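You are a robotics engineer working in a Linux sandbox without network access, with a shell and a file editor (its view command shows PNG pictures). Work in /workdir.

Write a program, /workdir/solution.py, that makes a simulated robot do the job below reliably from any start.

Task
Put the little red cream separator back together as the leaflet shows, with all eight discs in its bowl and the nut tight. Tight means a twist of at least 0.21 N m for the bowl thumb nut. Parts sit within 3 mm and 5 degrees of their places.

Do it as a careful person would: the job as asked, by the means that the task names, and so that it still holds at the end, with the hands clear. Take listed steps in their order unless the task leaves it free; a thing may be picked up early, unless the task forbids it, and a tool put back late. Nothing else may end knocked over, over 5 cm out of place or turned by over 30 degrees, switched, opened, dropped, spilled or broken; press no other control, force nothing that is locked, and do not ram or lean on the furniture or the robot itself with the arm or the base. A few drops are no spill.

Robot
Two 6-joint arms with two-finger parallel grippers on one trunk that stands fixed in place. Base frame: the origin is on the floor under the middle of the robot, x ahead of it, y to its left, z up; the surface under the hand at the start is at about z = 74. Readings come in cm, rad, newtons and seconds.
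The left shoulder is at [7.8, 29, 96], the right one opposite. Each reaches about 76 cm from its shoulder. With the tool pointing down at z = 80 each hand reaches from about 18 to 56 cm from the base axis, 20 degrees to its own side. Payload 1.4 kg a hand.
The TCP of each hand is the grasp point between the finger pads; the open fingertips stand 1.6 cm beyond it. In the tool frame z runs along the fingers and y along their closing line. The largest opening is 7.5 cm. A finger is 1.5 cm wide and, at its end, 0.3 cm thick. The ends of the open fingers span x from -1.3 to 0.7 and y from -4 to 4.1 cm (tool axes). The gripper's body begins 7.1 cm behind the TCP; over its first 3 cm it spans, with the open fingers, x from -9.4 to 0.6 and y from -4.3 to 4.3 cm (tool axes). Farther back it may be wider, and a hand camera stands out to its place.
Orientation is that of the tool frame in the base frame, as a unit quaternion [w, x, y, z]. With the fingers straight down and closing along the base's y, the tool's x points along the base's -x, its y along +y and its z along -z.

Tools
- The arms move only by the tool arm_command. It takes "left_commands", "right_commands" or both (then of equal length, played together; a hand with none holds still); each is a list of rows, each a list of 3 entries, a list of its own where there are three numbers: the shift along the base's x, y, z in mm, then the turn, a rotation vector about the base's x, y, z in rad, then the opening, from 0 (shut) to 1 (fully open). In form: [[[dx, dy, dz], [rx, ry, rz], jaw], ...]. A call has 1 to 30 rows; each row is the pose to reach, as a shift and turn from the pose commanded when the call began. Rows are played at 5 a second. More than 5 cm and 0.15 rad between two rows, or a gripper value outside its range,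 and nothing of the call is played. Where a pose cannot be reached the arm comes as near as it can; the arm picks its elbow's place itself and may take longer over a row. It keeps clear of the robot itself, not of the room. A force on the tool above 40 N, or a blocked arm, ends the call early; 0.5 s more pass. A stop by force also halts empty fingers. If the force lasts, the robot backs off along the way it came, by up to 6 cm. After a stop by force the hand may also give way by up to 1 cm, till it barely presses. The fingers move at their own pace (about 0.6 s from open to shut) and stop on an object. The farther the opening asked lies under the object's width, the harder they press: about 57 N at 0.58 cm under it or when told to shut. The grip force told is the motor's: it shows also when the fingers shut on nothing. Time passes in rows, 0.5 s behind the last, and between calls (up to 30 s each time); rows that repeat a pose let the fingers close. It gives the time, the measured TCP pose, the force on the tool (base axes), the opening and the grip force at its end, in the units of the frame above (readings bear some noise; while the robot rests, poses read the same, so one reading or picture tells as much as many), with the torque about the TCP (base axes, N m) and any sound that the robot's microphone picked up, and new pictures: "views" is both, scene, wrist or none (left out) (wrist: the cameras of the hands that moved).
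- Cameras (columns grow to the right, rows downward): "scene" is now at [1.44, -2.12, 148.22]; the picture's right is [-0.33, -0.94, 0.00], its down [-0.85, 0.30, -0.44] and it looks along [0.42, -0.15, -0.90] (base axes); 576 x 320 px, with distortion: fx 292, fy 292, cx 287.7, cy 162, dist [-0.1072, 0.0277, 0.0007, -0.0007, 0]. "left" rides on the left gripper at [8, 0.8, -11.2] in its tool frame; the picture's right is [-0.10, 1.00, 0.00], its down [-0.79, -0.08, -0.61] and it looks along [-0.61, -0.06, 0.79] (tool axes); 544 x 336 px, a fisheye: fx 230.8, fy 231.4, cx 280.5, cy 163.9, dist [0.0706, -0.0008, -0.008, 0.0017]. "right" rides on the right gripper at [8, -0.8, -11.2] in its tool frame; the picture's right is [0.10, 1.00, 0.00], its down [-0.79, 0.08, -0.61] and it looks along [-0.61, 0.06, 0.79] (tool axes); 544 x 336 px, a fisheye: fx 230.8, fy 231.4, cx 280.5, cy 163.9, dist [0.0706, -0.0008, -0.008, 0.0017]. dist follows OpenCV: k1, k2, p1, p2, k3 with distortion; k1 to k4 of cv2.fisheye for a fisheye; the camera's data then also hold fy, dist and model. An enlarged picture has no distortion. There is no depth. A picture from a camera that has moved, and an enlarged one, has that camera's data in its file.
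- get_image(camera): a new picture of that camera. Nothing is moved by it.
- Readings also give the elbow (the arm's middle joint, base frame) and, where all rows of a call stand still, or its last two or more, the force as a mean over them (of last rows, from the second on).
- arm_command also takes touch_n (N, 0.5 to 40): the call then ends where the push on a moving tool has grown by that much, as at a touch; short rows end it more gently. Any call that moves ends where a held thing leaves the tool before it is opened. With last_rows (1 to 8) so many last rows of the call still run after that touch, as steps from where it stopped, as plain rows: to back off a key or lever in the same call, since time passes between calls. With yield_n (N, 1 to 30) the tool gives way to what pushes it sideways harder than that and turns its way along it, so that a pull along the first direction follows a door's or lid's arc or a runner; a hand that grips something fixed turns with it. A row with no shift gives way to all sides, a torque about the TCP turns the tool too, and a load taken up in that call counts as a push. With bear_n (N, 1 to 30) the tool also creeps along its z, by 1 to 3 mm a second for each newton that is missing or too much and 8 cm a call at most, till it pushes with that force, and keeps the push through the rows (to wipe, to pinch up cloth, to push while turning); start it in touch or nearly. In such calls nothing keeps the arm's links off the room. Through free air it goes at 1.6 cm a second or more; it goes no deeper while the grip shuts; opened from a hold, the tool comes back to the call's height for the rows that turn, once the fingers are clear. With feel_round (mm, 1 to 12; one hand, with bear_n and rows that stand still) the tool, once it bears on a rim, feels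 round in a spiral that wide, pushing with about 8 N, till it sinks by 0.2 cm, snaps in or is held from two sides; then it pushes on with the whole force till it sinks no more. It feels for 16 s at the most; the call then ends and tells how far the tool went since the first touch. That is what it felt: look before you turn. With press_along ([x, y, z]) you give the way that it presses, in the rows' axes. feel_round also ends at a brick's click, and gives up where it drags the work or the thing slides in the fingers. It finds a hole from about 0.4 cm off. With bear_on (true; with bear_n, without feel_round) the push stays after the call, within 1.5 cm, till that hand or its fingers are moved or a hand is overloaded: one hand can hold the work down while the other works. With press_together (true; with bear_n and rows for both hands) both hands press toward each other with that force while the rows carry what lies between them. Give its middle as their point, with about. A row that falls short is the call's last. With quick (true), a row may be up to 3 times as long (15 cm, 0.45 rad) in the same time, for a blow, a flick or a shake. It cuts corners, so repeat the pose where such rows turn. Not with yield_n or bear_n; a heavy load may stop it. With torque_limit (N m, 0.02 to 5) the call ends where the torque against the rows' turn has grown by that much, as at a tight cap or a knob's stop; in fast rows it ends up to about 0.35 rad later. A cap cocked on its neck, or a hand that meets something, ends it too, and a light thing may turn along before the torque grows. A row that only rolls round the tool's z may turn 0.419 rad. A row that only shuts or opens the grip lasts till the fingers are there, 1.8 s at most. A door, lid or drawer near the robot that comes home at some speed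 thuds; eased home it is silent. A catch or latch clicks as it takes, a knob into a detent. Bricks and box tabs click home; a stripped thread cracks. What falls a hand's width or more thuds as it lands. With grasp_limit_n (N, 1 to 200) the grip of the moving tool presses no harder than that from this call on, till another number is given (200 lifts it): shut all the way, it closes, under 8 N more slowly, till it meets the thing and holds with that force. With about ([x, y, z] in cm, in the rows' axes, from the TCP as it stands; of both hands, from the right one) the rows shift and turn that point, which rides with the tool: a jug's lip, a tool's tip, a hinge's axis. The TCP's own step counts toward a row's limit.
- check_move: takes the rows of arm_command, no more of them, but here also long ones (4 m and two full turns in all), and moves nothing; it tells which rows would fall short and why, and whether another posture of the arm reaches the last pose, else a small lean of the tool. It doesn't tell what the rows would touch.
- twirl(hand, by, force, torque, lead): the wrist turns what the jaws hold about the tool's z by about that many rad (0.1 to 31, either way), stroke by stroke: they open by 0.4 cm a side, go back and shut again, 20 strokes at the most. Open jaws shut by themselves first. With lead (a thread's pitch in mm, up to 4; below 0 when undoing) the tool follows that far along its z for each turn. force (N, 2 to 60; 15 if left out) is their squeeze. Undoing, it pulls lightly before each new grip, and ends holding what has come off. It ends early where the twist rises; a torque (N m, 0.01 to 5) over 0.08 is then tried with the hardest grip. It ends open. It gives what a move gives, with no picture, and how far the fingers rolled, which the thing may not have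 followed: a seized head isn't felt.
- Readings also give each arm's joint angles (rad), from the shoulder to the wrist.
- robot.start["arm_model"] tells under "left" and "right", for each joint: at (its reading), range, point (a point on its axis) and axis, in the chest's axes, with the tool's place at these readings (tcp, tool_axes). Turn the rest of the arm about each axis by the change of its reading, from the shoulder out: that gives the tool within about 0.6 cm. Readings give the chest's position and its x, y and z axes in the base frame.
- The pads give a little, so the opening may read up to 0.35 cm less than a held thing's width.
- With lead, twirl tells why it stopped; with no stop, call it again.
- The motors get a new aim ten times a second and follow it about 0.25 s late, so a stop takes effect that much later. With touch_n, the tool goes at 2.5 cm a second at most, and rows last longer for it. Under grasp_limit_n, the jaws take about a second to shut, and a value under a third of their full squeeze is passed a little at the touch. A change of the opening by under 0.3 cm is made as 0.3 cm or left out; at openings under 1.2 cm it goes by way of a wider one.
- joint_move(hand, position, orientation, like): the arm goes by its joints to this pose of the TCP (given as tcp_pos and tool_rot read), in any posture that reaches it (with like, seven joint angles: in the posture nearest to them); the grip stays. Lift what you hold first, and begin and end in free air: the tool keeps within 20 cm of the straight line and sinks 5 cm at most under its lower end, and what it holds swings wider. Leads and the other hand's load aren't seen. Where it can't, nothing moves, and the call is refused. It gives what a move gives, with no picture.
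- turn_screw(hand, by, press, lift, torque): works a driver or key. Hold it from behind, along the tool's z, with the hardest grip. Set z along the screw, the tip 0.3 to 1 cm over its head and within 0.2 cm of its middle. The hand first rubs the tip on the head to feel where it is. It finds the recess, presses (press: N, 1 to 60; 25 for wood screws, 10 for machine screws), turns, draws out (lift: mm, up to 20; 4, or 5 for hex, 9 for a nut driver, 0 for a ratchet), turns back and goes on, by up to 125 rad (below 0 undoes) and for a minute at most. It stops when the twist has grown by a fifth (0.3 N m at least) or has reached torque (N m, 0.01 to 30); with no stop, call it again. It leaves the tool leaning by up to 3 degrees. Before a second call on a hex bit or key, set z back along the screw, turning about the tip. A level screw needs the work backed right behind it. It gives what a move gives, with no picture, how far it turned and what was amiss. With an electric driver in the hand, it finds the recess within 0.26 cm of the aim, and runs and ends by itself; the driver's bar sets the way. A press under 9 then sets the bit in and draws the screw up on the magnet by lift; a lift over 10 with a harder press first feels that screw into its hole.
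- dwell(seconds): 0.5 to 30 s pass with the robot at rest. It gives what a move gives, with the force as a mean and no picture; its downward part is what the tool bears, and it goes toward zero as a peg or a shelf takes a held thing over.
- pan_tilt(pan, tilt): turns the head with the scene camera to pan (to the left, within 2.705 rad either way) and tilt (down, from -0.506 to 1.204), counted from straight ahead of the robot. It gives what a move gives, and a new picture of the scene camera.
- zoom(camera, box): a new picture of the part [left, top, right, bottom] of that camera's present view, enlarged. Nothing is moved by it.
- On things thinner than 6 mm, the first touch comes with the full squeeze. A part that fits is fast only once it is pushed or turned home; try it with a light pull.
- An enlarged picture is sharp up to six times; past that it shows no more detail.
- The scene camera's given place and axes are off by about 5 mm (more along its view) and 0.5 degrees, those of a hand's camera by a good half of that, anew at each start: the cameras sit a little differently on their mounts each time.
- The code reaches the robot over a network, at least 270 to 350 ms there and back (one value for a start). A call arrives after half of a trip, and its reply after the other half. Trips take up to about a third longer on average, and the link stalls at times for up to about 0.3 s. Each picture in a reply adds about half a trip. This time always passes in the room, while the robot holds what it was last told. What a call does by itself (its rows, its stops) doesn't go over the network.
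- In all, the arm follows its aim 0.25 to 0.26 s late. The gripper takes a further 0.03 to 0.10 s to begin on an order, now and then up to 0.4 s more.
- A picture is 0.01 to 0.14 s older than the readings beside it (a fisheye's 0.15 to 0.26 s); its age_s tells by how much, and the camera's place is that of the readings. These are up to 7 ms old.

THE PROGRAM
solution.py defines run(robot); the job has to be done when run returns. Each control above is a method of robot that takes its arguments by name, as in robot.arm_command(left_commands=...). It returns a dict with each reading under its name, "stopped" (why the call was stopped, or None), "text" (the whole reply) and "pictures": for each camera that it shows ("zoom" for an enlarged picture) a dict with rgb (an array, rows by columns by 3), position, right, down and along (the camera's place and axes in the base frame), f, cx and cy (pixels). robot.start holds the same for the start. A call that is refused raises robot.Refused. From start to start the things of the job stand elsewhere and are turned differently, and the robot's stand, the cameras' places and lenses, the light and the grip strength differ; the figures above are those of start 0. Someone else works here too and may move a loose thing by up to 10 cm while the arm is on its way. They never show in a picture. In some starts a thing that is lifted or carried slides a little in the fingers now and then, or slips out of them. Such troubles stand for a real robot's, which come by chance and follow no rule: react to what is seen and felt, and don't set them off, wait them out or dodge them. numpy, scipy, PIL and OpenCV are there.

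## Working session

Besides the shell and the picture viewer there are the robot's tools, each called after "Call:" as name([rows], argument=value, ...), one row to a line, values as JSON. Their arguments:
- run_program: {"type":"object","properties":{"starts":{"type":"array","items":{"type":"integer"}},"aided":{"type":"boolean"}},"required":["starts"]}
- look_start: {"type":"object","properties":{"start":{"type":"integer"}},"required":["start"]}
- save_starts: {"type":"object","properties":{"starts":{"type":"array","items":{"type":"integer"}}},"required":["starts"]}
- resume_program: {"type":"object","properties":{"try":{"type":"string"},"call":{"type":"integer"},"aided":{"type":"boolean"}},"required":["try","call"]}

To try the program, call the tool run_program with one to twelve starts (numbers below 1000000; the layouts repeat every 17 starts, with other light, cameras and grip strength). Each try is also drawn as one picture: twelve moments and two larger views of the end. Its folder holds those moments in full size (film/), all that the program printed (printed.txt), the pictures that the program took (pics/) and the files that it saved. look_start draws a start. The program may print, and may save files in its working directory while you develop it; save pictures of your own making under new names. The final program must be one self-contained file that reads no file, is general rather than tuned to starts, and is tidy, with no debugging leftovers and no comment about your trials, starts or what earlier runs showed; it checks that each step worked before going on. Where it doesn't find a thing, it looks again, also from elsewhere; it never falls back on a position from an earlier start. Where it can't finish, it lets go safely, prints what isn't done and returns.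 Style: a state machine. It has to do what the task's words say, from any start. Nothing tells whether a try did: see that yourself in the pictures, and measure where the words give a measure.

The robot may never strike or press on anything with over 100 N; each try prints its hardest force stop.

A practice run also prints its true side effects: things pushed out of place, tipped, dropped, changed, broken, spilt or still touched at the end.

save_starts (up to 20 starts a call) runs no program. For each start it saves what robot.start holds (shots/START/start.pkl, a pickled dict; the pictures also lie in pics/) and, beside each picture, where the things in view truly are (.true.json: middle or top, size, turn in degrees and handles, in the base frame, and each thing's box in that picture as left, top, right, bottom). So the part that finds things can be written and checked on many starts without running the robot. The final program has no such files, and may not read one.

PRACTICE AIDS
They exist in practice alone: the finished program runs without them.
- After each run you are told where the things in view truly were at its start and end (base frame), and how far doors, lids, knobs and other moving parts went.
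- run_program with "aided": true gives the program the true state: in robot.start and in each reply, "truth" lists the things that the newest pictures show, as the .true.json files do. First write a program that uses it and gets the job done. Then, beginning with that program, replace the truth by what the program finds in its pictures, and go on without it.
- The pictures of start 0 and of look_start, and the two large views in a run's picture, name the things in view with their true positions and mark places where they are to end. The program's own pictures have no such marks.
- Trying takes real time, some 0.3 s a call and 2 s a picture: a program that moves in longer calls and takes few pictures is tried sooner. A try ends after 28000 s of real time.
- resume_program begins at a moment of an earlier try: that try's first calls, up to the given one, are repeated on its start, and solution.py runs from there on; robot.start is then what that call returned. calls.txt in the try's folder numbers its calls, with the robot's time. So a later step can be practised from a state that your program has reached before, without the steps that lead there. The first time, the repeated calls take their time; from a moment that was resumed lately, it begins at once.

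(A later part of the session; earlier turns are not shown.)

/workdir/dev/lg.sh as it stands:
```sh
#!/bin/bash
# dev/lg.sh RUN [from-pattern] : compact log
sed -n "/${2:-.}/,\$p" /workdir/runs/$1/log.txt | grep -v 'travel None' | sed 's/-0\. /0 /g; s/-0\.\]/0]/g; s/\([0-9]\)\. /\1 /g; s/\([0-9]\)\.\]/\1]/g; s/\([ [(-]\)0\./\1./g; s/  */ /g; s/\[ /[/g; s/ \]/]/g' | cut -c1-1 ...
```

Call:
run_program(starts=[102,103,104,105,108,109,110,111,113,115,116,118], aided=false)

```text
start 102: the program ran to its end; ended at 1161 s after 456 calls; force stops 0; side effects: none; picture: runs/037_start102/film.png
truly, at the start (base frame, cm): separator stand middle [41.0, -10.0, 79.4], turned -90.0 degrees; bowl base middle [49.5, 3.0, 80.0], turned -90.0 degrees; bowl ring middle [50.0, 11.5, 76.1], turned -90.0 degrees; cone disc middle [27.0, 3.5, 76.7], turned -90.0 degrees; cone disc middle [27.0, 11.5, 76.7], turned -90.0 degrees; cone disc middle [27.0, 19.5, 76.7], turned -90.0 degrees; cone disc middle [27.0, 27.5, 76.7], turned -90.0 degrees; cone disc middle [34.5, 3.5, 76.7], turned -90.0 degrees; cone disc middle [34.5, 11.5, 76.7], turned -90.0 degrees; cone disc middle [34.5, 19.5, 76.7], turned -90.0 degrees; cone disc middle [34.5, 27.5, 76.7], turned -90.0 degrees; dividing disc middle [42.2, 11.5, 77.2], turned -90.0 degrees; bowl hood middle [48.5, 29.8, 77.9], turned -52.0 degrees; skim milk spout middle [28.5, -28.1, 77.5], turned -90.0 degrees; cream spout middle [40.5, -28.1, 77.0], turned -90.0 degrees; float chamber middle [25.1, -46.7, 77.0], turned -132.0 degrees
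truly, at the end (base frame, cm): separator stand middle [41.1, -10.1, 79.4], turned -90.0 degrees; bowl base middle [41.1, -10.1, 86.2], turned -110.0 degrees; bowl ring middle [41.1, -10.1, 83.9], turned -56.0 degrees; cone disc middle [41.1, -10.2, 85.2], turned -80.0 degrees; cone disc middle [41.1, -10.2, 86.0], turned -78.0 degrees; cone disc middle [41.1, -10.2, 86.7], turned -78.0 degrees; cone disc middle [41.1, -10.2, 84.8], turned -93.0 degrees; cone disc middle [41.1, -10.2, 85.6], turned -125.0 degrees; cone disc middle [41.1, -10.2, 86.3], turned -129.0 degrees; cone disc middle [41.1, -10.1, 87.1], turned -137.0 degrees; dividing disc middle [41.1, -10.2, 88.4], turned -122.0 degrees; bowl hood middle [41.1, -10.2, 87.1], turned -99.0 degrees; skim milk spout middle [39.5, -7.4, 85.8], turned 121.0 degrees; cream spout middle [39.6, -12.6, 89.8], turned -120.0 degrees; float chamber middle [41.2, -9.9, 93.3], turned -43.0 degrees; float middle [41.1, -10.0, 93.3], turned 86.0 degrees
done | step 19 setbacks 0 real 4682 s

start 103: the program ran to its end; ended at 1765 s after 685 calls; force stops 0; side effects: none; picture: runs/037_start103/film.png
truly, at the start (base frame, cm): separator stand middle [49.7, -0.8, 79.4], turned -89.0 degrees; bowl base middle [57.9, 12.4, 80.0], turned -89.0 degrees; bowl ring middle [58.3, 20.9, 76.1], turned -89.0 degrees; cone disc middle [35.4, 12.5, 76.7], turned -89.0 degrees; cone disc middle [35.3, 20.5, 76.7], turned -89.0 degrees; cone disc middle [35.1, 28.5, 76.7], turned -89.0 degrees; cone disc middle [35.0, 36.5, 76.7], turned -89.0 degrees; cone disc middle [42.9, 12.6, 76.7], turned -89.0 degrees; cone disc middle [42.8, 20.6, 76.7], turned -89.0 degrees; cone disc middle [42.6, 28.6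, 76.7], turned -89.0 degrees; cone disc middle [42.5, 36.6, 76.7], turned -89.0 degrees; dividing disc middle [50.5, 20.8, 77.2], turned -89.0 degrees; bowl hood middle [58.5, 33.4, 77.9], turned -79.0 degrees; skim milk spout middle [37.5, -19.0, 77.5], turned -89.0 degrees; cream spout middle [49.5, -18.8, 77.0], turned -89.0 degrees; float chamber middle [34.0, -43.7, 77.0], turned 33.0 degrees
truly, at the end (base frame, cm): separator stand middle [49.7, -0.8, 79.4], turned -89.0 degrees; bowl base middle [49.7, -0.8, 86.2], turned 124.0 degrees; bowl ring middle [49.7, -0.9, 83.9], turned 76.0 degrees; cone disc middle [49.7, -0.8, 85.2], turned 133.0 degrees; cone disc middle [49.7, -0.8, 86.0], turned 132.0 degrees; cone disc middle [49.7, -0.8, 86.7], turned 113.0 degrees; cone disc middle [49.6, -0.8, 87.5], turned 94.0 degrees; cone disc middle [49.7, -0.8, 84.8], turned 139.0 degrees; cone disc middle [49.7, -0.8, 85.6], turned 112.0 degrees; cone disc middle [49.7, -0.8, 86.3], turned 113.0 degrees; cone disc middle [49.7, -0.8, 87.1], turned 93.0 degrees; dividing disc middle [49.7, -0.8, 88.4], turned 118.0 degrees; bowl hood middle [49.7, -0.8, 87.1], turned -125.0 degrees; skim milk spout middle [48.0, 1.8, 85.8], turned 124.0 degrees; cream spout middle [48.2, -3.3, 89.8], turned -119.0 degrees; float chamber middle [49.7, -0.5, 93.3], turned 101.0 degrees
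done | step 19 setbacks 6 real 7353 s

start 104: the program ran to its end; ended at 1335 s after 523 calls; force stops 0; side effects: none; picture: runs/037_start104/film.png
truly, at the start (base frame, cm): separator stand middle [44.9, -10.5, 79.4], turned -90.0 degrees; bowl base middle [53.5, 2.5, 80.0], turned -90.0 degrees; bowl ring middle [54.0, 11.0, 76.1], turned -90.0 degrees; cone disc middle [31.0, 3.1, 76.7], turned -90.0 degrees; cone disc middle [31.0, 11.1, 76.7], turned -90.0 degrees; cone disc middle [31.1, 19.1, 76.7], turned -90.0 degrees; cone disc middle [31.1, 27.1, 76.7], turned -90.0 degrees; cone disc middle [38.5, 3.0, 76.7], turned -90.0 degrees; cone disc middle [38.5, 11.0, 76.7], turned -90.0 degrees; cone disc middle [38.6, 19.0, 76.7], turned -90.0 degrees; cone disc middle [38.6, 27.0, 76.7], turned -90.0 degrees; dividing disc middle [46.2, 11.0, 77.2], turned -90.0 degrees; bowl hood middle [60.1, 21.5, 77.7], turned -163.0 degrees; skim milk spout middle [32.3, -28.5, 77.5], turned -90.0 degrees; cream spout middle [44.3, -28.5, 77.0], turned -90.0 degrees; float chamber middle [30.1, -49.8, 77.0], turned -36.0 degrees
truly, at the end (base frame, cm): separator stand middle [45.0, -10.6, 79.4], turned -90.0 degrees; bowl base middle [45.0, -10.6, 86.2], turned -110.0 degrees; bowl ring middle [45.0, -10.6, 83.9], turned -55.0 degrees; cone disc middle [45.1, -10.7, 85.2], turned -113.0 degrees; cone disc middle [45.0, -10.7, 86.0], turned -124.0 degrees; cone disc middle [45.0, -10.7, 86.7], turned -132.0 degrees; cone disc middle [45.1, -10.6, 84.8], turned -106.0 degrees; cone disc middle [45.0, -10.7, 85.6], turned -125.0 degrees; cone disc middle [45.0, -10.7, 86.3], turned -129.0 degrees; cone disc middle [45.0, -10.6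, 87.1], turned -142.0 degrees; dividing disc middle [45.0, -10.6, 88.4], turned -119.0 degrees; bowl hood middle [45.1, -10.7, 87.1], turned 154.0 degrees; skim milk spout middle [43.4, -8.0, 85.8], turned 121.0 degrees; cream spout middle [43.5, -13.2, 89.8], turned -121.0 degrees; float chamber middle [45.1, -10.5, 93.3], turned 24.0 degrees; float middle [45.3, -10.6, 93.3], turned -70.0 degrees
done | step 19 setbacks 5 real 5001 s

start 105: the program ran to its end; ended at 1269 s after 496 calls; force stops 0; side effects: none; picture: runs/037_start105/film.png
truly, at the start (base frame, cm): separator stand middle [40.0, -17.5, 79.4], turned -89.0 degrees; bowl base middle [48.3, -4.3, 80.0], turned -89.0 degrees; bowl ring middle [48.7, 4.2, 76.1], turned -89.0 degrees; cone disc middle [25.8, -4.2, 76.7], turned -89.0 degrees; cone disc middle [25.7, 3.8, 76.7], turned -89.0 degrees; cone disc middle [25.6, 11.8, 76.7], turned -89.0 degrees; cone disc middle [25.5, 19.8, 76.7], turned -89.0 degrees; cone disc middle [33.3, -4.1, 76.7], turned -89.0 degrees; cone disc middle [33.2, 3.9, 76.7], turned -89.0 degrees; cone disc middle [33.1, 11.9, 76.7], turned -89.0 degrees; cone disc middle [33.0, 19.9, 76.7], turned -89.0 degrees; dividing disc middle [40.9, 4.1, 77.2], turned -89.0 degrees; bowl hood middle [54.4, 20.7, 77.8], turned -180.0 degrees; skim milk spout middle [27.7, -35.7, 77.5], turned -89.0 degrees; cream spout middle [39.7, -35.5, 77.0], turned -89.0 degrees; float chamber middle [27.5, -56.8, 77.0], turned -104.0 degrees
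truly, at the end (base frame, cm): separator stand middle [40.1, -17.5, 79.4], turned -89.0 degrees; bowl base middle [40.1, -17.6, 86.2], turned -120.0 degrees; bowl ring middle [40.0, -17.6, 83.9], turned -173.0 degrees; cone disc middle [40.1, -17.6, 85.2], turned -147.0 degrees; cone disc middle [40.1, -17.6, 86.0], turned -146.0 degrees; cone disc middle [40.1, -17.6, 86.7], turned -146.0 degrees; cone disc middle [40.1, -17.6, 87.5], turned -152.0 degrees; cone disc middle [40.1, -17.6, 84.8], turned -128.0 degrees; cone disc middle [40.1, -17.6, 85.6], turned -132.0 degrees; cone disc middle [40.1, -17.6, 86.3], turned -136.0 degrees; cone disc middle [40.1, -17.6, 87.1], turned -153.0 degrees; dividing disc middle [40.1, -17.6, 88.4], turned -129.0 degrees; bowl hood middle [40.1, -17.6, 87.1], turned 124.0 degrees; skim milk spout middle [38.4, -14.9, 85.8], turned 124.0 degrees; cream spout middle [38.7, -20.0, 89.8], turned -120.0 degrees; float chamber middle [40.3, -17.3, 93.3], turned -34.0 degrees
done | step 19 setbacks 0 real 5060 s

start 108: the program ran to its end; ended at 1346 s after 517 calls; force stops 0; side effects: none; picture: runs/037_start108/film.png
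truly, at the start (base frame, cm): separator stand middle [46.0, -20.0, 79.4], turned -90.0 degrees; bowl base middle [50.6, -7.4, 79.8], turned 144.0 degrees; bowl ring middle [55.0, 1.5, 76.1], turned -90.0 degrees; cone disc middle [32.0, -6.5, 76.7], turned -90.0 degrees; cone disc middle [32.0, 1.5, 76.7], turned -90.0 degrees; cone disc middle [32.0, 9.5, 76.7], turned -90.0 degrees; cone disc middle [32.0, 17.5, 76.7], turned -90.0 degrees; cone disc middle [39.5, -6.5, 76.7], turned -90.0 degrees; cone disc middle [39.5, 1.5, 76.7], turned -90.0 degrees; cone disc middle [39.5, 9.5, 76.7], turned -90.0 degrees; cone disc middle [39.5, 17.5, 76.7], turned -90.0 degrees; dividing disc middle [47.2, 1.5, 77.2], turned -90.0 degrees; bowl hood middle [49.9, 10.5, 77.9], turned -113.0 degrees; skim milk spout middle [33.5, -38.0, 77.5], turned -90.0 degrees; cream spout middle [45.5, -38.0, 77.0], turned -90.0 degrees; float chamber middle [32.3, -63.4, 77.0], turned -116.0 degrees
truly, at the end (base frame, cm): separator stand middle [46.1, -20.0, 79.4], turned -90.0 degrees; bowl base middle [46.1, -20.0, 86.2], turned 128.0 degrees; bowl ring middle [46.0, -20.1, 83.9], turned -168.0 degrees; cone disc middle [46.1, -20.1, 85.2], turned -132.0 degrees; cone disc middle [46.1, -20.1, 86.0], turned -142.0 degrees; cone disc middle [46.0, -20.1, 86.7], turned -160.0 degrees; cone disc middle [46.1, -20.1, 87.5], turned -161.0 degrees; cone disc middle [46.1, -20.1, 84.8], turned -146.0 degrees; cone disc middle [46.1, -20.1, 85.6], turned -131.0 degrees; cone disc middle [46.1, -20.1, 86.3], turned -147.0 degrees; cone disc middle [46.1, -20.1, 87.1], turned -133.0 degrees; dividing disc middle [46.1, -20.1, 88.4], turned -130.0 degrees; bowl hood middle [46.1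, -20.1, 87.1], turned -146.0 degrees; skim milk spout middle [44.6, -17.5, 85.8], turned 120.0 degrees; cream spout middle [44.6, -22.7, 89.8], turned -119.0 degrees; float chamber middle [46.1, -20.0, 93.3], turned -56.0 degrees
done | step 19 setbacks 3 real 4787 s

start 109: the program ran to its end; ended at 1335 s after 520 calls; force stops 0; side effects: none; picture: runs/037_start109/film.png
truly, at the start (base frame, cm): separator stand middle [46.0, -20.0, 79.4], turned -90.0 degrees; bowl base middle [57.4, -7.0, 79.8], turned -94.0 degrees; bowl ring middle [55.0, 1.5, 76.1], turned -90.0 degrees; cone disc middle [32.0, -6.5, 76.7], turned -90.0 degrees; cone disc middle [32.0, 1.5, 76.7], turned -90.0 degrees; cone disc middle [32.0, 9.5, 76.7], turned -90.0 degrees; cone disc middle [32.0, 17.5, 76.7], turned -90.0 degrees; cone disc middle [39.5, -6.5, 76.7], turned -90.0 degrees; cone disc middle [39.5, 1.5, 76.7], turned -90.0 degrees; cone disc middle [39.5, 9.5, 76.7], turned -90.0 degrees; cone disc middle [39.5, 17.5, 76.7], turned -90.0 degrees; dividing disc middle [47.2, 1.5, 77.2], turned -90.0 degrees; bowl hood middle [56.5, 12.2, 77.9], turned 117.0 degrees; skim milk spout middle [33.5, -38.1, 77.5], turned -90.0 degrees; cream spout middle [45.5, -38.1, 77.0], turned -90.0 degrees; float chamber middle [32.0, -65.7, 77.0], turned 152.0 degrees
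truly, at the end (base frame, cm): separator stand middle [46.1, -20.1, 79.4], turned -90.0 degrees; bowl base middle [46.1, -20.1, 86.2], turned -130.0 degrees; bowl ring middle [46.0, -20.1, 83.9], turned -165.0 degrees; cone disc middle [46.1, -20.1, 85.2], turned -135.0 degrees; cone disc middle [46.1, -20.1, 86.0], turned -144.0 degrees; cone disc middle [46.1, -20.1, 86.7], turned -160.0 degrees; cone disc middle [46.1, -20.1, 87.5], turned -162.0 degrees; cone disc middle [46.1, -20.1, 84.8], turned -133.0 degrees; cone disc middle [46.1, -20.1, 85.6], turned -142.0 degrees; cone disc middle [46.1, -20.1, 86.3], turned -143.0 degrees; cone disc middle [46.1, -20.1, 87.1], turned -161.0 degrees; dividing disc middle [46.1, -20.1, 88.4], turned -133.0 degrees; bowl hood middle [46.1, -20.1, 87.1], turned 57.0 degrees; skim milk spout middle [44.4, -17.5, 85.8], turned 124.0 degrees; cream spout middle [44.7, -22.6, 89.8], turned -120.0 degrees; float chamber middle [46.2, -19.8, 93.3], turned -137.0 degrees
done | step 19 setbacks 0 real 5033 s

start 110: the program ran to its end; ended at 1237 s after 503 calls; force stops 0; side effects: none; picture: runs/037_start110/film.png
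truly, at the start (base frame, cm): separator stand middle [40.3, -14.7, 79.4], turned -88.0 degrees; bowl base middle [42.8, -0.6, 79.8], turned 91.0 degrees; bowl ring middle [48.7, 7.1, 76.1], turned -88.0 degrees; cone disc middle [25.9, -1.6, 76.7], turned -88.0 degrees; cone disc middle [25.7, 6.4, 76.7], turned -88.0 degrees; cone disc middle [25.4, 14.4, 76.7], turned -88.0 degrees; cone disc middle [25.2, 22.4, 76.7], turned -88.0 degrees; cone disc middle [33.4, -1.4, 76.7], turned -88.0 degrees; cone disc middle [33.2, 6.6, 76.7], turned -88.0 degrees; cone disc middle [32.9, 14.6, 76.7], turned -88.0 degrees; cone disc middle [32.7, 22.6, 76.7], turned -88.0 degrees; dividing disc middle [40.9, 6.9, 77.2], turned -88.0 degrees; bowl hood middle [51.3, 16.2, 77.9], turned 178.0 degrees; skim milk spout middle [28.4, -33.1, 77.5], turned -88.0 degrees; cream spout middle [40.4, -32.7, 77.0], turned -88.0 degrees; float chamber middle [29.1, -56.7, 77.0], turned 81.0 degrees
truly, at the end (base frame, cm): separator stand middle [40.4, -14.7, 79.4], turned -88.0 degrees; bowl base middle [40.4, -14.7, 86.2], turned 53.0 degrees; bowl ring middle [40.3, -14.7, 83.9], turned -169.0 degrees; cone disc middle [40.4, -14.8, 85.2], turned -143.0 degrees; cone disc middle [40.4, -14.7, 86.0], turned -144.0 degrees; cone disc middle [40.4, -14.7, 86.7], turned -152.0 degrees; cone disc middle [40.4, -14.7, 87.5], turned -159.0 degrees; cone disc middle [40.4, -14.8, 84.8], turned -148.0 degrees; cone disc middle [40.4, -14.7, 85.6], turned -144.0 degrees; cone disc middle [40.4, -14.7, 86.3], turned -148.0 degrees; cone disc middle [40.4, -14.7, 87.1], turned -148.0 degrees; dividing disc middle [40.4, -14.7, 88.4], turned -133.0 degrees; bowl hood middle [40.4, -14.8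, 87.1], turned 155.0 degrees; skim milk spout middle [38.8, -12.1, 85.8], turned 122.0 degrees; cream spout middle [39.0, -17.3, 89.8], turned -119.0 degrees; float chamber middle [40.5, -14.5, 93.3], turned 152.0 degrees
done | step 19 setbacks 1 real 5160 s

start 111: the program ran to its end; ended at 1165 s after 476 calls; force stops 0; side effects: none; picture: runs/037_start111/film.png
truly, at the start (base frame, cm): separator stand middle [41.0, -20.0, 79.4], turned -90.0 degrees; bowl base middle [49.5, -7.0, 80.0], turned -90.0 degrees; bowl ring middle [50.0, 1.5, 76.1], turned -90.0 degrees; cone disc middle [27.0, -6.5, 76.7], turned -90.0 degrees; cone disc middle [27.0, 1.5, 76.7], turned -90.0 degrees; cone disc middle [27.0, 9.5, 76.7], turned -90.0 degrees; cone disc middle [27.0, 17.5, 76.7], turned -90.0 degrees; cone disc middle [34.5, -6.5, 76.7], turned -90.0 degrees; cone disc middle [34.5, 1.5, 76.7], turned -90.0 degrees; cone disc middle [34.5, 9.5, 76.7], turned -90.0 degrees; cone disc middle [34.5, 17.5, 76.7], turned -90.0 degrees; dividing disc middle [42.2, 1.5, 77.2], turned -90.0 degrees; bowl hood middle [49.8, 15.4, 77.9], turned 11.0 degrees; skim milk spout middle [28.5, -38.1, 77.5], turned -90.0 degrees; cream spout middle [40.5, -38.1, 77.0], turned -90.0 degrees; float chamber middle [28.1, -66.4, 76.8], turned -1.0 degrees
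truly, at the end (base frame, cm): separator stand middle [41.0, -20.0, 79.4], turned -90.0 degrees; bowl base middle [41.0, -20.0, 86.2], turned -124.0 degrees; bowl ring middle [40.9, -20.0, 83.9], turned -163.0 degrees; bowl hood middle [41.0, -20.0, 87.1], turned -27.0 degrees; skim milk spout middle [39.4, -17.4, 85.8], turned 121.0 degrees; cream spout middle [39.4, -22.7, 89.8], turned -120.0 degrees; float chamber middle [41.0, -20.1, 93.3], turned 69.0 degrees; milk tank middle [40.9, -20.1, 99.1], turned 51.0 degrees; tank stopper middle [40.7, -20.1, 100.8], turned -62.0 degrees; bowl thumb nut middle [41.0, -20.0, 90.7], turned 108.0 degrees
done | step 19 setbacks 1 real 4200 s

start 113: the program ran to its end; ended at 1707 s after 712 calls; force stops 0; side effects: none; picture: runs/037_start113/film.png
truly, at the start (base frame, cm): separator stand middle [50.1, -0.6, 79.4], turned -90.0 degrees; bowl base middle [58.5, 12.4, 80.0], turned -90.0 degrees; bowl ring middle [59.0, 20.9, 76.1], turned -90.0 degrees; cone disc middle [36.0, 12.8, 76.7], turned -90.0 degrees; cone disc middle [36.0, 20.8, 76.7], turned -90.0 degrees; cone disc middle [35.9, 28.8, 76.7], turned -90.0 degrees; cone disc middle [35.9, 36.8, 76.7], turned -90.0 degrees; cone disc middle [43.5, 12.9, 76.7], turned -90.0 degrees; cone disc middle [43.5, 20.9, 76.7], turned -90.0 degrees; cone disc middle [43.4, 28.9, 76.7], turned -90.0 degrees; cone disc middle [43.4, 36.9, 76.7], turned -90.0 degrees; dividing disc middle [51.2, 20.9, 77.2], turned -90.0 degrees; bowl hood middle [63.1, 34.1, 77.9], turned 81.0 degrees; skim milk spout middle [37.7, -18.7, 77.5], turned -90.0 degrees; cream spout middle [49.7, -18.7, 77.0], turned -90.0 degrees; float chamber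 middle [34.2, -41.1, 77.0], turned 168.0 degrees
truly, at the end (base frame, cm): separator stand middle [50.2, -0.7, 79.4], turned -90.0 degrees; bowl base middle [50.2, -0.7, 86.2], turned 139.0 degrees; bowl ring middle [50.1, -0.7, 83.9], turned -154.0 degrees; cone disc middle [50.2, -0.7, 85.2], turned 147.0 degrees; cone disc middle [50.2, -0.7, 86.0], turned 138.0 degrees; cone disc middle [50.2, -0.7, 86.7], turned 123.0 degrees; cone disc middle [50.2, -0.7, 87.5], turned 111.0 degrees; cone disc middle [50.2, -0.7, 84.8], turned 137.0 degrees; cone disc middle [50.2, -0.7, 85.6], turned 128.0 degrees; cone disc middle [50.2, -0.7, 86.3], turned 126.0 degrees; cone disc middle [50.2, -0.7, 87.1], turned 117.0 degrees; dividing disc middle [50.2, -0.7, 88.4], turned 132.0 degrees; bowl hood middle [50.3, -0.7, 87.1], turned 42.0 degrees; skim milk spout middle [48.7, 2.0, 85.8], turned 121.0 degrees; cream spout middle [48.8, -3.2, 89.8], turned -120.0 degrees; float chamber middle [50.3, -0.5, 93.3], turned -148.0 degrees
done | step 19 setbacks 1 real 8123 s

start 115: the program ran to its end; ended at 1324 s after 515 calls; force stops 0; side effects: none; picture: runs/037_start115/film.png
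truly, at the start (base frame, cm): separator stand middle [45.4, -5.1, 79.4], turned -90.0 degrees; bowl base middle [54.0, 7.8, 80.0], turned -90.0 degrees; bowl ring middle [54.6, 16.3, 76.1], turned -90.0 degrees; cone disc middle [31.5, 8.5, 76.7], turned -90.0 degrees; cone disc middle [31.6, 16.5, 76.7], turned -90.0 degrees; cone disc middle [31.7, 24.5, 76.7], turned -90.0 degrees; cone disc middle [31.7, 32.5, 76.7], turned -90.0 degrees; cone disc middle [39.0, 8.4, 76.7], turned -90.0 degrees; cone disc middle [39.1, 16.4, 76.7], turned -90.0 degrees; cone disc middle [39.2, 24.4, 76.7], turned -90.0 degrees; cone disc middle [39.2, 32.4, 76.7], turned -90.0 degrees; dividing disc middle [46.8, 16.4, 77.2], turned -90.0 degrees; bowl hood middle [59.1, 31.5, 77.9], turned 123.0 degrees; skim milk spout middle [32.8, -23.1, 77.5], turned -90.0 degrees; cream spout middle [44.8, -23.2, 77.0], turned -90.0 degrees; float chamber middle [31.6, -45.1, 77.0], turned 180.0 degrees
truly, at the end (base frame, cm): separator stand middle [45.6, -5.2, 79.4], turned -90.0 degrees; bowl base middle [45.6, -5.3, 86.2], turned -143.0 degrees; bowl ring middle [45.6, -5.3, 83.9], turned -59.0 degrees; cone disc middle [45.6, -5.3, 85.2], turned -144.0 degrees; cone disc middle [45.6, -5.3, 86.0], turned -151.0 degrees; cone disc middle [45.6, -5.3, 86.7], turned -139.0 degrees; cone disc middle [45.6, -5.3, 84.8], turned -144.0 degrees; cone disc middle [45.6, -5.3, 85.6], turned -143.0 degrees; cone disc middle [45.6, -5.3, 86.3], turned -152.0 degrees; cone disc middle [45.6, -5.3, 87.1], turned 177.0 degrees; dividing disc middle [45.6, -5.3, 88.4], turned -144.0 degrees; bowl hood middle [45.6, -5.3, 87.1], turned 92.0 degrees; skim milk spout middle [44.0, -2.5, 85.8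], turned 120.0 degrees; cream spout middle [44.0, -7.7, 89.8], turned -121.0 degrees; float chamber middle [45.5, -4.9, 93.3], turned -123.0 degrees; float middle [45.5, -4.8, 93.3], turned -71.0 degrees
done | step 19 setbacks 2 real 5699 s

start 116: the program ran to its end; ended at 1522 s after 602 calls; force stops 0; side effects: none; picture: runs/037_start116/film.png
truly, at the start (base frame, cm): separator stand middle [51.0, -15.0, 79.4], turned -90.0 degrees; bowl base middle [52.7, -1.4, 79.8], turned 90.0 degrees; bowl ring middle [60.0, 6.5, 76.1], turned -90.0 degrees; cone disc middle [37.0, -1.5, 76.7], turned -90.0 degrees; cone disc middle [37.0, 6.5, 76.7], turned -90.0 degrees; cone disc middle [37.0, 14.5, 76.7], turned -90.0 degrees; cone disc middle [37.0, 22.5, 76.7], turned -90.0 degrees; cone disc middle [44.5, -1.5, 76.7], turned -90.0 degrees; cone disc middle [44.5, 6.5, 76.7], turned -90.0 degrees; cone disc middle [44.5, 14.5, 76.7], turned -90.0 degrees; cone disc middle [44.5, 22.5, 76.7], turned -90.0 degrees; dividing disc middle [52.2, 6.5, 77.2], turned -90.0 degrees; bowl hood middle [56.2, 14.6, 77.9], turned 85.0 degrees; skim milk spout middle [38.5, -33.1, 77.5], turned -90.0 degrees; cream spout middle [50.5, -33.1, 77.0], turned -90.0 degrees; float chamber middle [38.4, -57.7, 77.0], turned 91.0 degrees
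truly, at the end (base frame, cm): separator stand middle [51.1, -15.1, 79.4], turned -90.0 degrees; bowl base middle [51.1, -15.1, 86.2], turned -7.0 degrees; bowl ring middle [51.0, -15.1, 83.9], turned -136.0 degrees; cone disc middle [51.1, -15.1, 85.2], turned 163.0 degrees; cone disc middle [51.1, -15.1, 86.0], turned 152.0 degrees; cone disc middle [51.1, -15.1, 86.7], turned 149.0 degrees; cone disc middle [51.1, -15.1, 87.5], turned 138.0 degrees; cone disc middle [51.1, -15.1, 84.8], turned 151.0 degrees; cone disc middle [51.1, -15.1, 85.6], turned 162.0 degrees; cone disc middle [51.1, -15.1, 86.3], turned 152.0 degrees; cone disc middle [51.1, -15.1, 87.1], turned 162.0 degrees; dividing disc middle [51.1, -15.1, 88.4], turned 161.0 degrees; bowl hood middle [51.2, -15.1, 87.1], turned 25.0 degrees; skim milk spout middle [49.5, -12.4, 85.8], turned 121.0 degrees; cream spout middle [49.4, -17.6, 89.8], turned -120.0 degrees; float chamber middle [51.0, -14.9, 93.3], turned 141.0 degrees
done | step 19 setbacks 2 real 6253 s

start 118: the program ran to its end; ended at 1888 s after 741 calls; force stops 0; side effects: none; picture: runs/037_start118/film.png
truly, at the start (base frame, cm): separator stand middle [51.0, -5.0, 79.4], turned -90.0 degrees; bowl base middle [55.2, 7.8, 79.8], turned -126.0 degrees; bowl ring middle [60.0, 16.5, 76.1], turned -90.0 degrees; cone disc middle [37.0, 8.5, 76.7], turned -90.0 degrees; cone disc middle [37.0, 16.5, 76.7], turned -90.0 degrees; cone disc middle [37.0, 24.5, 76.7], turned -90.0 degrees; cone disc middle [37.0, 32.5, 76.7], turned -90.0 degrees; cone disc middle [44.5, 8.5, 76.7], turned -90.0 degrees; cone disc middle [44.5, 16.5, 76.7], turned -90.0 degrees; cone disc middle [44.5, 24.5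, 76.7], turned -90.0 degrees; cone disc middle [44.5, 32.5, 76.7], turned -90.0 degrees; dividing disc middle [52.2, 16.5, 77.2], turned -90.0 degrees; bowl hood middle [65.9, 28.6, 77.8], turned -150.0 degrees; skim milk spout middle [38.5, -23.1, 77.5], turned -90.0 degrees; cream spout middle [50.5, -23.1, 77.0], turned -90.0 degrees; float chamber middle [36.2, -42.8, 77.0], turned -25.0 degrees
truly, at the end (base frame, cm): separator stand middle [51.2, -5.2, 79.4], turned -90.0 degrees; bowl base middle [51.2, -5.2, 86.2], turned 107.0 degrees; bowl ring middle [51.2, -5.1, 83.9], turned -149.0 degrees; cone disc middle [51.3, -5.2, 85.2], turned 164.0 degrees; cone disc middle [51.3, -5.2, 86.0], turned 148.0 degrees; cone disc middle [51.3, -5.2, 86.7], turned 157.0 degrees; cone disc middle [51.3, -5.2, 87.5], turned 135.0 degrees; cone disc middle [51.3, -5.2, 84.8], turned 164.0 degrees; cone disc middle [51.3, -5.2, 85.6], turned 163.0 degrees; cone disc middle [51.3, -5.2, 86.3], turned 156.0 degrees; cone disc middle [51.3, -5.2, 87.1], turned 129.0 degrees; dividing disc middle [51.3, -5.2, 88.4], turned 153.0 degrees; bowl hood middle [51.3, -5.2, 87.1], turned 136.0 degrees; skim milk spout middle [49.6, -2.5, 85.8], turned 121.0 degrees; cream spout middle [49.6, -7.6, 89.8], turned -120.0 degrees; float chamber middle [51.0, -4.9, 93.3], turned 44.0 degrees
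done | step 19 setbacks 5 real 9606 s
```

```bash
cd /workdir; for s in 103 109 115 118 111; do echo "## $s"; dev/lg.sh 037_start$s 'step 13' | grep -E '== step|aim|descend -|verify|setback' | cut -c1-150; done
```

```text
## 103
== step 13 skim milk spout right cost 9.7 tilt 30 at [37.52 -15.76 74.9] lean 0
 [559 1442s] aim .36 1.84 [-.05 .02 -.19] [.1 .1 .2]
 [560 1444s] descend -.50 [-.01 -.03 .15] [.2 -.6 -.1] F[4 3 4] g33
 [563 1450s] verify .83 1 [-.04 .01 .01] [-.1 .3 1.3]
== step 14 cream spout right cost 1.9 tilt 30 at [49.56 -15.47 74.89] lean 0
 [575 1478s] aim .23 .75 [-.07 -.02 .03] [.1 .1 .2]
 [576 1480s] descend -.50 [.08 .06 .02] [.3 -.5 -.2] F[3 1 3] g33
 [579 1485s] verify .80 1 [.02 .03 -.03] [.1 -.2 -.3]
== step 15 float chamber right cost 1.6 tilt 30 at [34.32 -43.58 74.9] lean 0
 [590 1514s] aim .25 .40 [-.04 .03 -.04] [.1 -.1 0]
 [591 1517s] descend -.50 [0 .1 .06] [.6 -.5 0] F[2 2 2] g33
 [594 1522s] verify .72 1 [-.01 .08 .01] [-.1 -.1 0]
== step 16 float right cost 1.1 tilt 35 at [60 -13.11 74.9] lean 0
 [610 1560s] aim .54 1.45 [-.04 -.03 -.2] [-.2 .1 0]
 [611 1560s] aim .04 .75 [.04 -.02 -.08] [.3 -.7 0]
 [613 1565s] descend -.50 [.25 .21 -.06] [.7 -.9 0] F[2 2 2] g9
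 [616 1569s] verify .74 1 [-.04 .14 .04] [-.7 .7 0]
== step 17 tank right cost .2 tilt 40 at [55.09 -44.73 75.84] lean 12
 [632 1618s] aim .42 1.51 [.24 -.01 -.15] [-.1 .1 0]
 [636 1636s] aim .05 .23 [.32 .11 .11] [0 -.2 0]
 [637 1639s] descend -.50 [-.2 .01 .46] [.5 -.7 0] F[3 1 3] g55
 [637 1639s] setback does not go onto its seat
 [639 1642s] setback sits badly in the fingers
== step 17 tank right cost .5 tilt 40 at [55.62 -45.51 75.17] lean 12
 [661 1704s] aim .19 .62 [.13 .08 -.09] [-.1 0 0]
 [662 1707s] descend -.50 [-.04 .07 -.01] [.3 -.4 0] F[4 2 1] g55
 [665 1713s] verify [0 0 0] [0 0 0]
 [667 1716s] verify .77 1 [-.05 -.1 .18] [.1 .1 0]
== step 18 plug right cost 2.8 tilt 60 at [60.36 -22.66 74.9] lean 0
 [679 1748s] aim .02 .46 [.03 -.05 -.07] [.1 -.1 0]
 [681 1752s] descend -.50 [.08 .14 -.09] [.6 -1 0] F[3 3 2] g26
 [684 1759s] verify .60 1 [-.02 .01 -.2] [-.3 .5 0]
## 109
== step 13 skim milk spout right cost 3.7 tilt 5 at [33 -34.47 74.89] lean 0
 [433 1137s] aim .03 .60 [.03 .01 -.3] [.4 .4 -.2]
 [434 1140s] descend -.50 [-.02 -.07 -.01] [.2 -.2 0] F[-2 0 3] g35
 [437 1144s] verify .84 1 [-.01 .03 .03] [-.1 .1 3.3]
== step 14 cream spout right cost .4 tilt 10 at [44.98 -34.5 74.9] lean 0
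 [447 1167s] aim .04 .63 [-.04 0 -.21] [-.1 .1 .6]
 [448 1170s] descend -.50 [.14 .07 -.02] [0 -.5 -.1] F[1 0 2] g35
 [451 1174s] verify .83 1 [.09 .05 -.01] [.1 -.1 -.1]
== step 15 float chamber right cost .0 tilt 15 at [31.38 -64.52 75.15] lean 11
 [465 1208s] aim .10 .23 [-.04 -.03 -.06] [.1 .2 0]
 [466 1210s] descend -.50 [.04 .01 -.06] [0 -.3 0] F[3 0 3] g34
 [469 1214s] verify .72 1 [0 .07 -.04] [.1 -.3 0]
== step 16 float right cost .0 tilt 20 at [55.41 -32.46 74.9] lean 0
 [480 1240s] aim .06 .54 [.01 .06 -.07] [.3 .4 0]
 [482 1244s] descend -.50 [0 .03 -.04] [0 -.5 0] F[3 2 4] g14
 [485 1248s] verify .68 1 [-.07 .06 .02] [-.1 .4 0]
== step 17 tank right cost .0 tilt 35 at [49.79 -55.83 74.91] lean 0
 [496 1275s] aim .18 .58 [.19 -.01 -.02] [-.1 0 0]
 [497 1277s] descend -.50 [.05 -.02 -.04] [.2 -.6 0] F[3 2 5] g57
 [500 1282s] verify .80 1 [-.17 .04 .07] [0 -.2 0]
== step 18 plug right cost .1 tilt 40 at [55.51 -41.97 74.9] lean 0
 [514 1319s] aim .12 .37 [-.01 -.03 .06] [0 .2 0]
 [516 1323s] descend -.50 [.17 .02 -.24] [.1 -.3 0] F[2 1 3] g28
 [519 1329s] verify .60 1 [.02 .03 -.22] [.5 -.3 0]
## 115
== step 13 skim milk spout right cost 3.7 tilt 15 at [33.14 -19.98 74.9] lean 0
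 [422 1110s] aim .03 .46 [.02 .02 .07] [-.1 .3 0]
 [423 1111s] descend -.50 [0 0 .04] [-.1 -.2 .2] F[3 1 3] g33
 [426 1117s] verify .75 1 [-.06 -.01 -.05] [0 .6 .2]
== step 14 cream spout right cost .4 tilt 15 at [45.12 -20.11 74.9] lean 0
 [440 1149s] aim .08 .48 [-.16 -.07 -.48] [-.1 .5 -.2]
 [441 1151s] descend -.50 [.02 .02 -.04] [.2 -.5 0] F[2 1 4] g33
 [444 1155s] verify .76 1 [0 .07 -.02] [.1 -.2 0]
== step 15 float chamber right cost .3 tilt 20 at [31.85 -45.06 74.9] lean 0
 [454 1179s] aim .05 .67 [-.05 .01 .18] [.7 0 0]
 [455 1182s] descend -.50 [.11 .13 .02] [.4 -.5 0] F[3 3 5] g33
 [458 1187s] verify .67 1 [.05 .11 .02] [.1 -.4 0]
== step 16 float right cost .1 tilt 20 at [55.64 -18.24 74.9] lean 0
 [473 1223s] aim .10 .46 [.01 -.04 -.08] [-.1 .3 0]
 [475 1227s] descend -.50 [.1 .09 -.04] [.2 -.6 0] F[0 1 0] g15
 [478 1232s] verify .60 1 [-.05 .15 .04] [-.5 .7 0]
== step 17 tank right cost .0 tilt 35 at [48.82 -44.66 74.91] lean 0
 [491 1264s] aim .19 .73 [.25 .09 -.05] [.1 -.1 0]
 [492 1266s] descend -.50 [.02 .05 0] [.2 -.5 0] F[4 4 5] g54
 [495 1271s] verify .72 1 [-.17 .02 .1] [0 -.3 0]
== step 18 plug right cost .4 tilt 45 at [55.62 -27.75 74.9] lean 0
 [509 1307s] aim .08 .50 [-.05 .07 -.13] [.4 .3 0]
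 [511 1312s] descend -.50 [.13 .12 -.09] [.6 -.6 0] F[1 1 1] g27
 [514 1318s] verify .42 1 [.02 -.04 .01] [1.5 -.8 0]
## 118
== step 13 skim milk spout right cost 4.9 tilt 25 at [37.99 -20.35 74.9] lean 0
 [642 1655s] aim .21 .21 [0 -.08 .06] [-.1 .2 -.1]
 [643 1656s] descend -.50 [-.01 0 -.05] [.2 -.3 .2] F[-3 -1 0] g32
 [646 1662s] verify .83 1 [-.03 .01 -.02] [.2 .1 .2]
== step 14 cream spout right cost .7 tilt 20 at [50.02 -20.45 74.9] lean 0
 [659 1691s] aim .17 .32 [.06 .01 .07] [0 0 0]
 [660 1693s] descend -.50 [.1 .01 -.02] [.1 -.3 0] F[5 3 4] g34
 [663 1698s] verify .81 1 [.01 .05 -.02] [.2 -.3 -.3]
== step 15 float chamber right cost .8 tilt 20 at [35.55 -43.2 74.9] lean 0
 [678 1736s] aim .18 .50 [.05 -.12 -.1] [0 -.2 0]
 [679 1740s] descend -.50 [-.12 .09 -.05] [.4 -.6 0] F[-6 -3 -1] g32
 [682 1745s] verify .70 1 [-.07 .05 -.05] [0 -.1 0]
== step 16 float right cost .5 tilt 30 at [60.54 -18.53 74.9] lean 0
 [696 1779s] aim .22 .22 [.12 -.14 -.12] [0 .1 0]
 [698 1782s] descend -.50 [.18 .15 0] [.5 -.9 0] F[8 4 4] g14
 [701 1787s] verify .69 1 [.05 .08 .07] [-.3 1.1 0]
== step 17 tank right cost .0 tilt 35 at [54.18 -51.3 75.42] lean 9
 [720 1834s] aim .32 .89 [.19 -.02 -.06] [.1 0 0]
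 [721 1837s] descend -.50 [-.11 .08 .12] [.4 -.8 0] F[3 1 2] g55
 [724 1843s] verify .78 1 [-.17 -.1 .11] [0 -.2 0]
== step 18 plug right cost 1.0 tilt 50 at [60.57 -28.04 74.9] lean 0
 [735 1871s] aim .11 .34 [.02 .11 .02] [.3 -.1 0]
 [737 1875s] descend -.50 [.18 .05 -.16] [.3 -1.2 0] F[2 2 3] g28
 [740 1882s] verify .46 1 [-.01 .02 -.13] [-.5 -1.8 0]
## 111
== step 13 skim milk spout right cost 3.4 tilt 10 at [28.88 -34.87 74.9] lean 0
 [390 972s] aim .19 .58 [.13 -.04 .04] [0 0 -.1]
 [391 974s] descend -.50 [-.02 -.02 .02] [0 0 .1] F[1 1 5] g37
 [394 980s] verify .87 1 [-.06 -.03 .03] [.1 0 1.1]
== step 14 cream spout right cost .4 tilt 10 at [40.85 -34.88 74.89] lean 0
 [406 1006s] aim .20 .83 [.03 .01 -.04] [0 -.1 -.2]
 [407 1008s] descend -.50 [0 -.01 -.01] [0 -.1 .1] F[2 1 4] g36
 [410 1013s] verify .87 1 [0 .01 .01] [.1 -.1 -.1]
== step 15 float chamber right cost .0 tilt 10 at [28.46 -65.86 74.82] lean 9
 [421 1038s] aim .21 .58 [-.06 -.05 -.16] [0 .3 0]
 [422 1040s] descend -.50 [-.01 .03 -.06] [.4 -.2 0] F[3 2 4] g36
 [425 1045s] verify .71 1 [-.04 0 -.06] [.1 .1 0]
== step 16 float right cost .0 tilt 20 at [51.29 -32.83 74.9] lean 0
 [438 1076s] aim .18 .83 [.08 -.1 -.02] [0 0 0]
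 [440 1079s] descend -.50 [.22 .12 -.05] [.1 -.3 0] F[1 0 3] g16
 [443 1083s] verify .57 1 [.1 -.14 .07] [0 0 0]
== step 17 tank right cost .0 tilt 35 at [44.43 -60.17 74.92] lean 0
 [454 1110s] aim .22 .40 [.26 .04 .1] [0 -.2 0]
 [455 1112s] descend -.50 [0 .03 .11] [.3 -.4 0] F[3 1 3] g60
 [458 1116s] verify .82 1 [-.12 -.05 .12] [0 -.1 0]
== step 18 plug right cost .1 tilt 40 at [51.38 -42.34 74.9] lean 0
 [470 1150s] aim .12 .54 [.02 -.02 -.09] [.2 -.2 0]
 [472 1154s] descend -.50 [.09 .07 -.15] [.5 -.9 0] F[2 1 3] g28
 [475 1159s] verify .69 1 [.01 .03 -.23] [.4 -.7 0]
```

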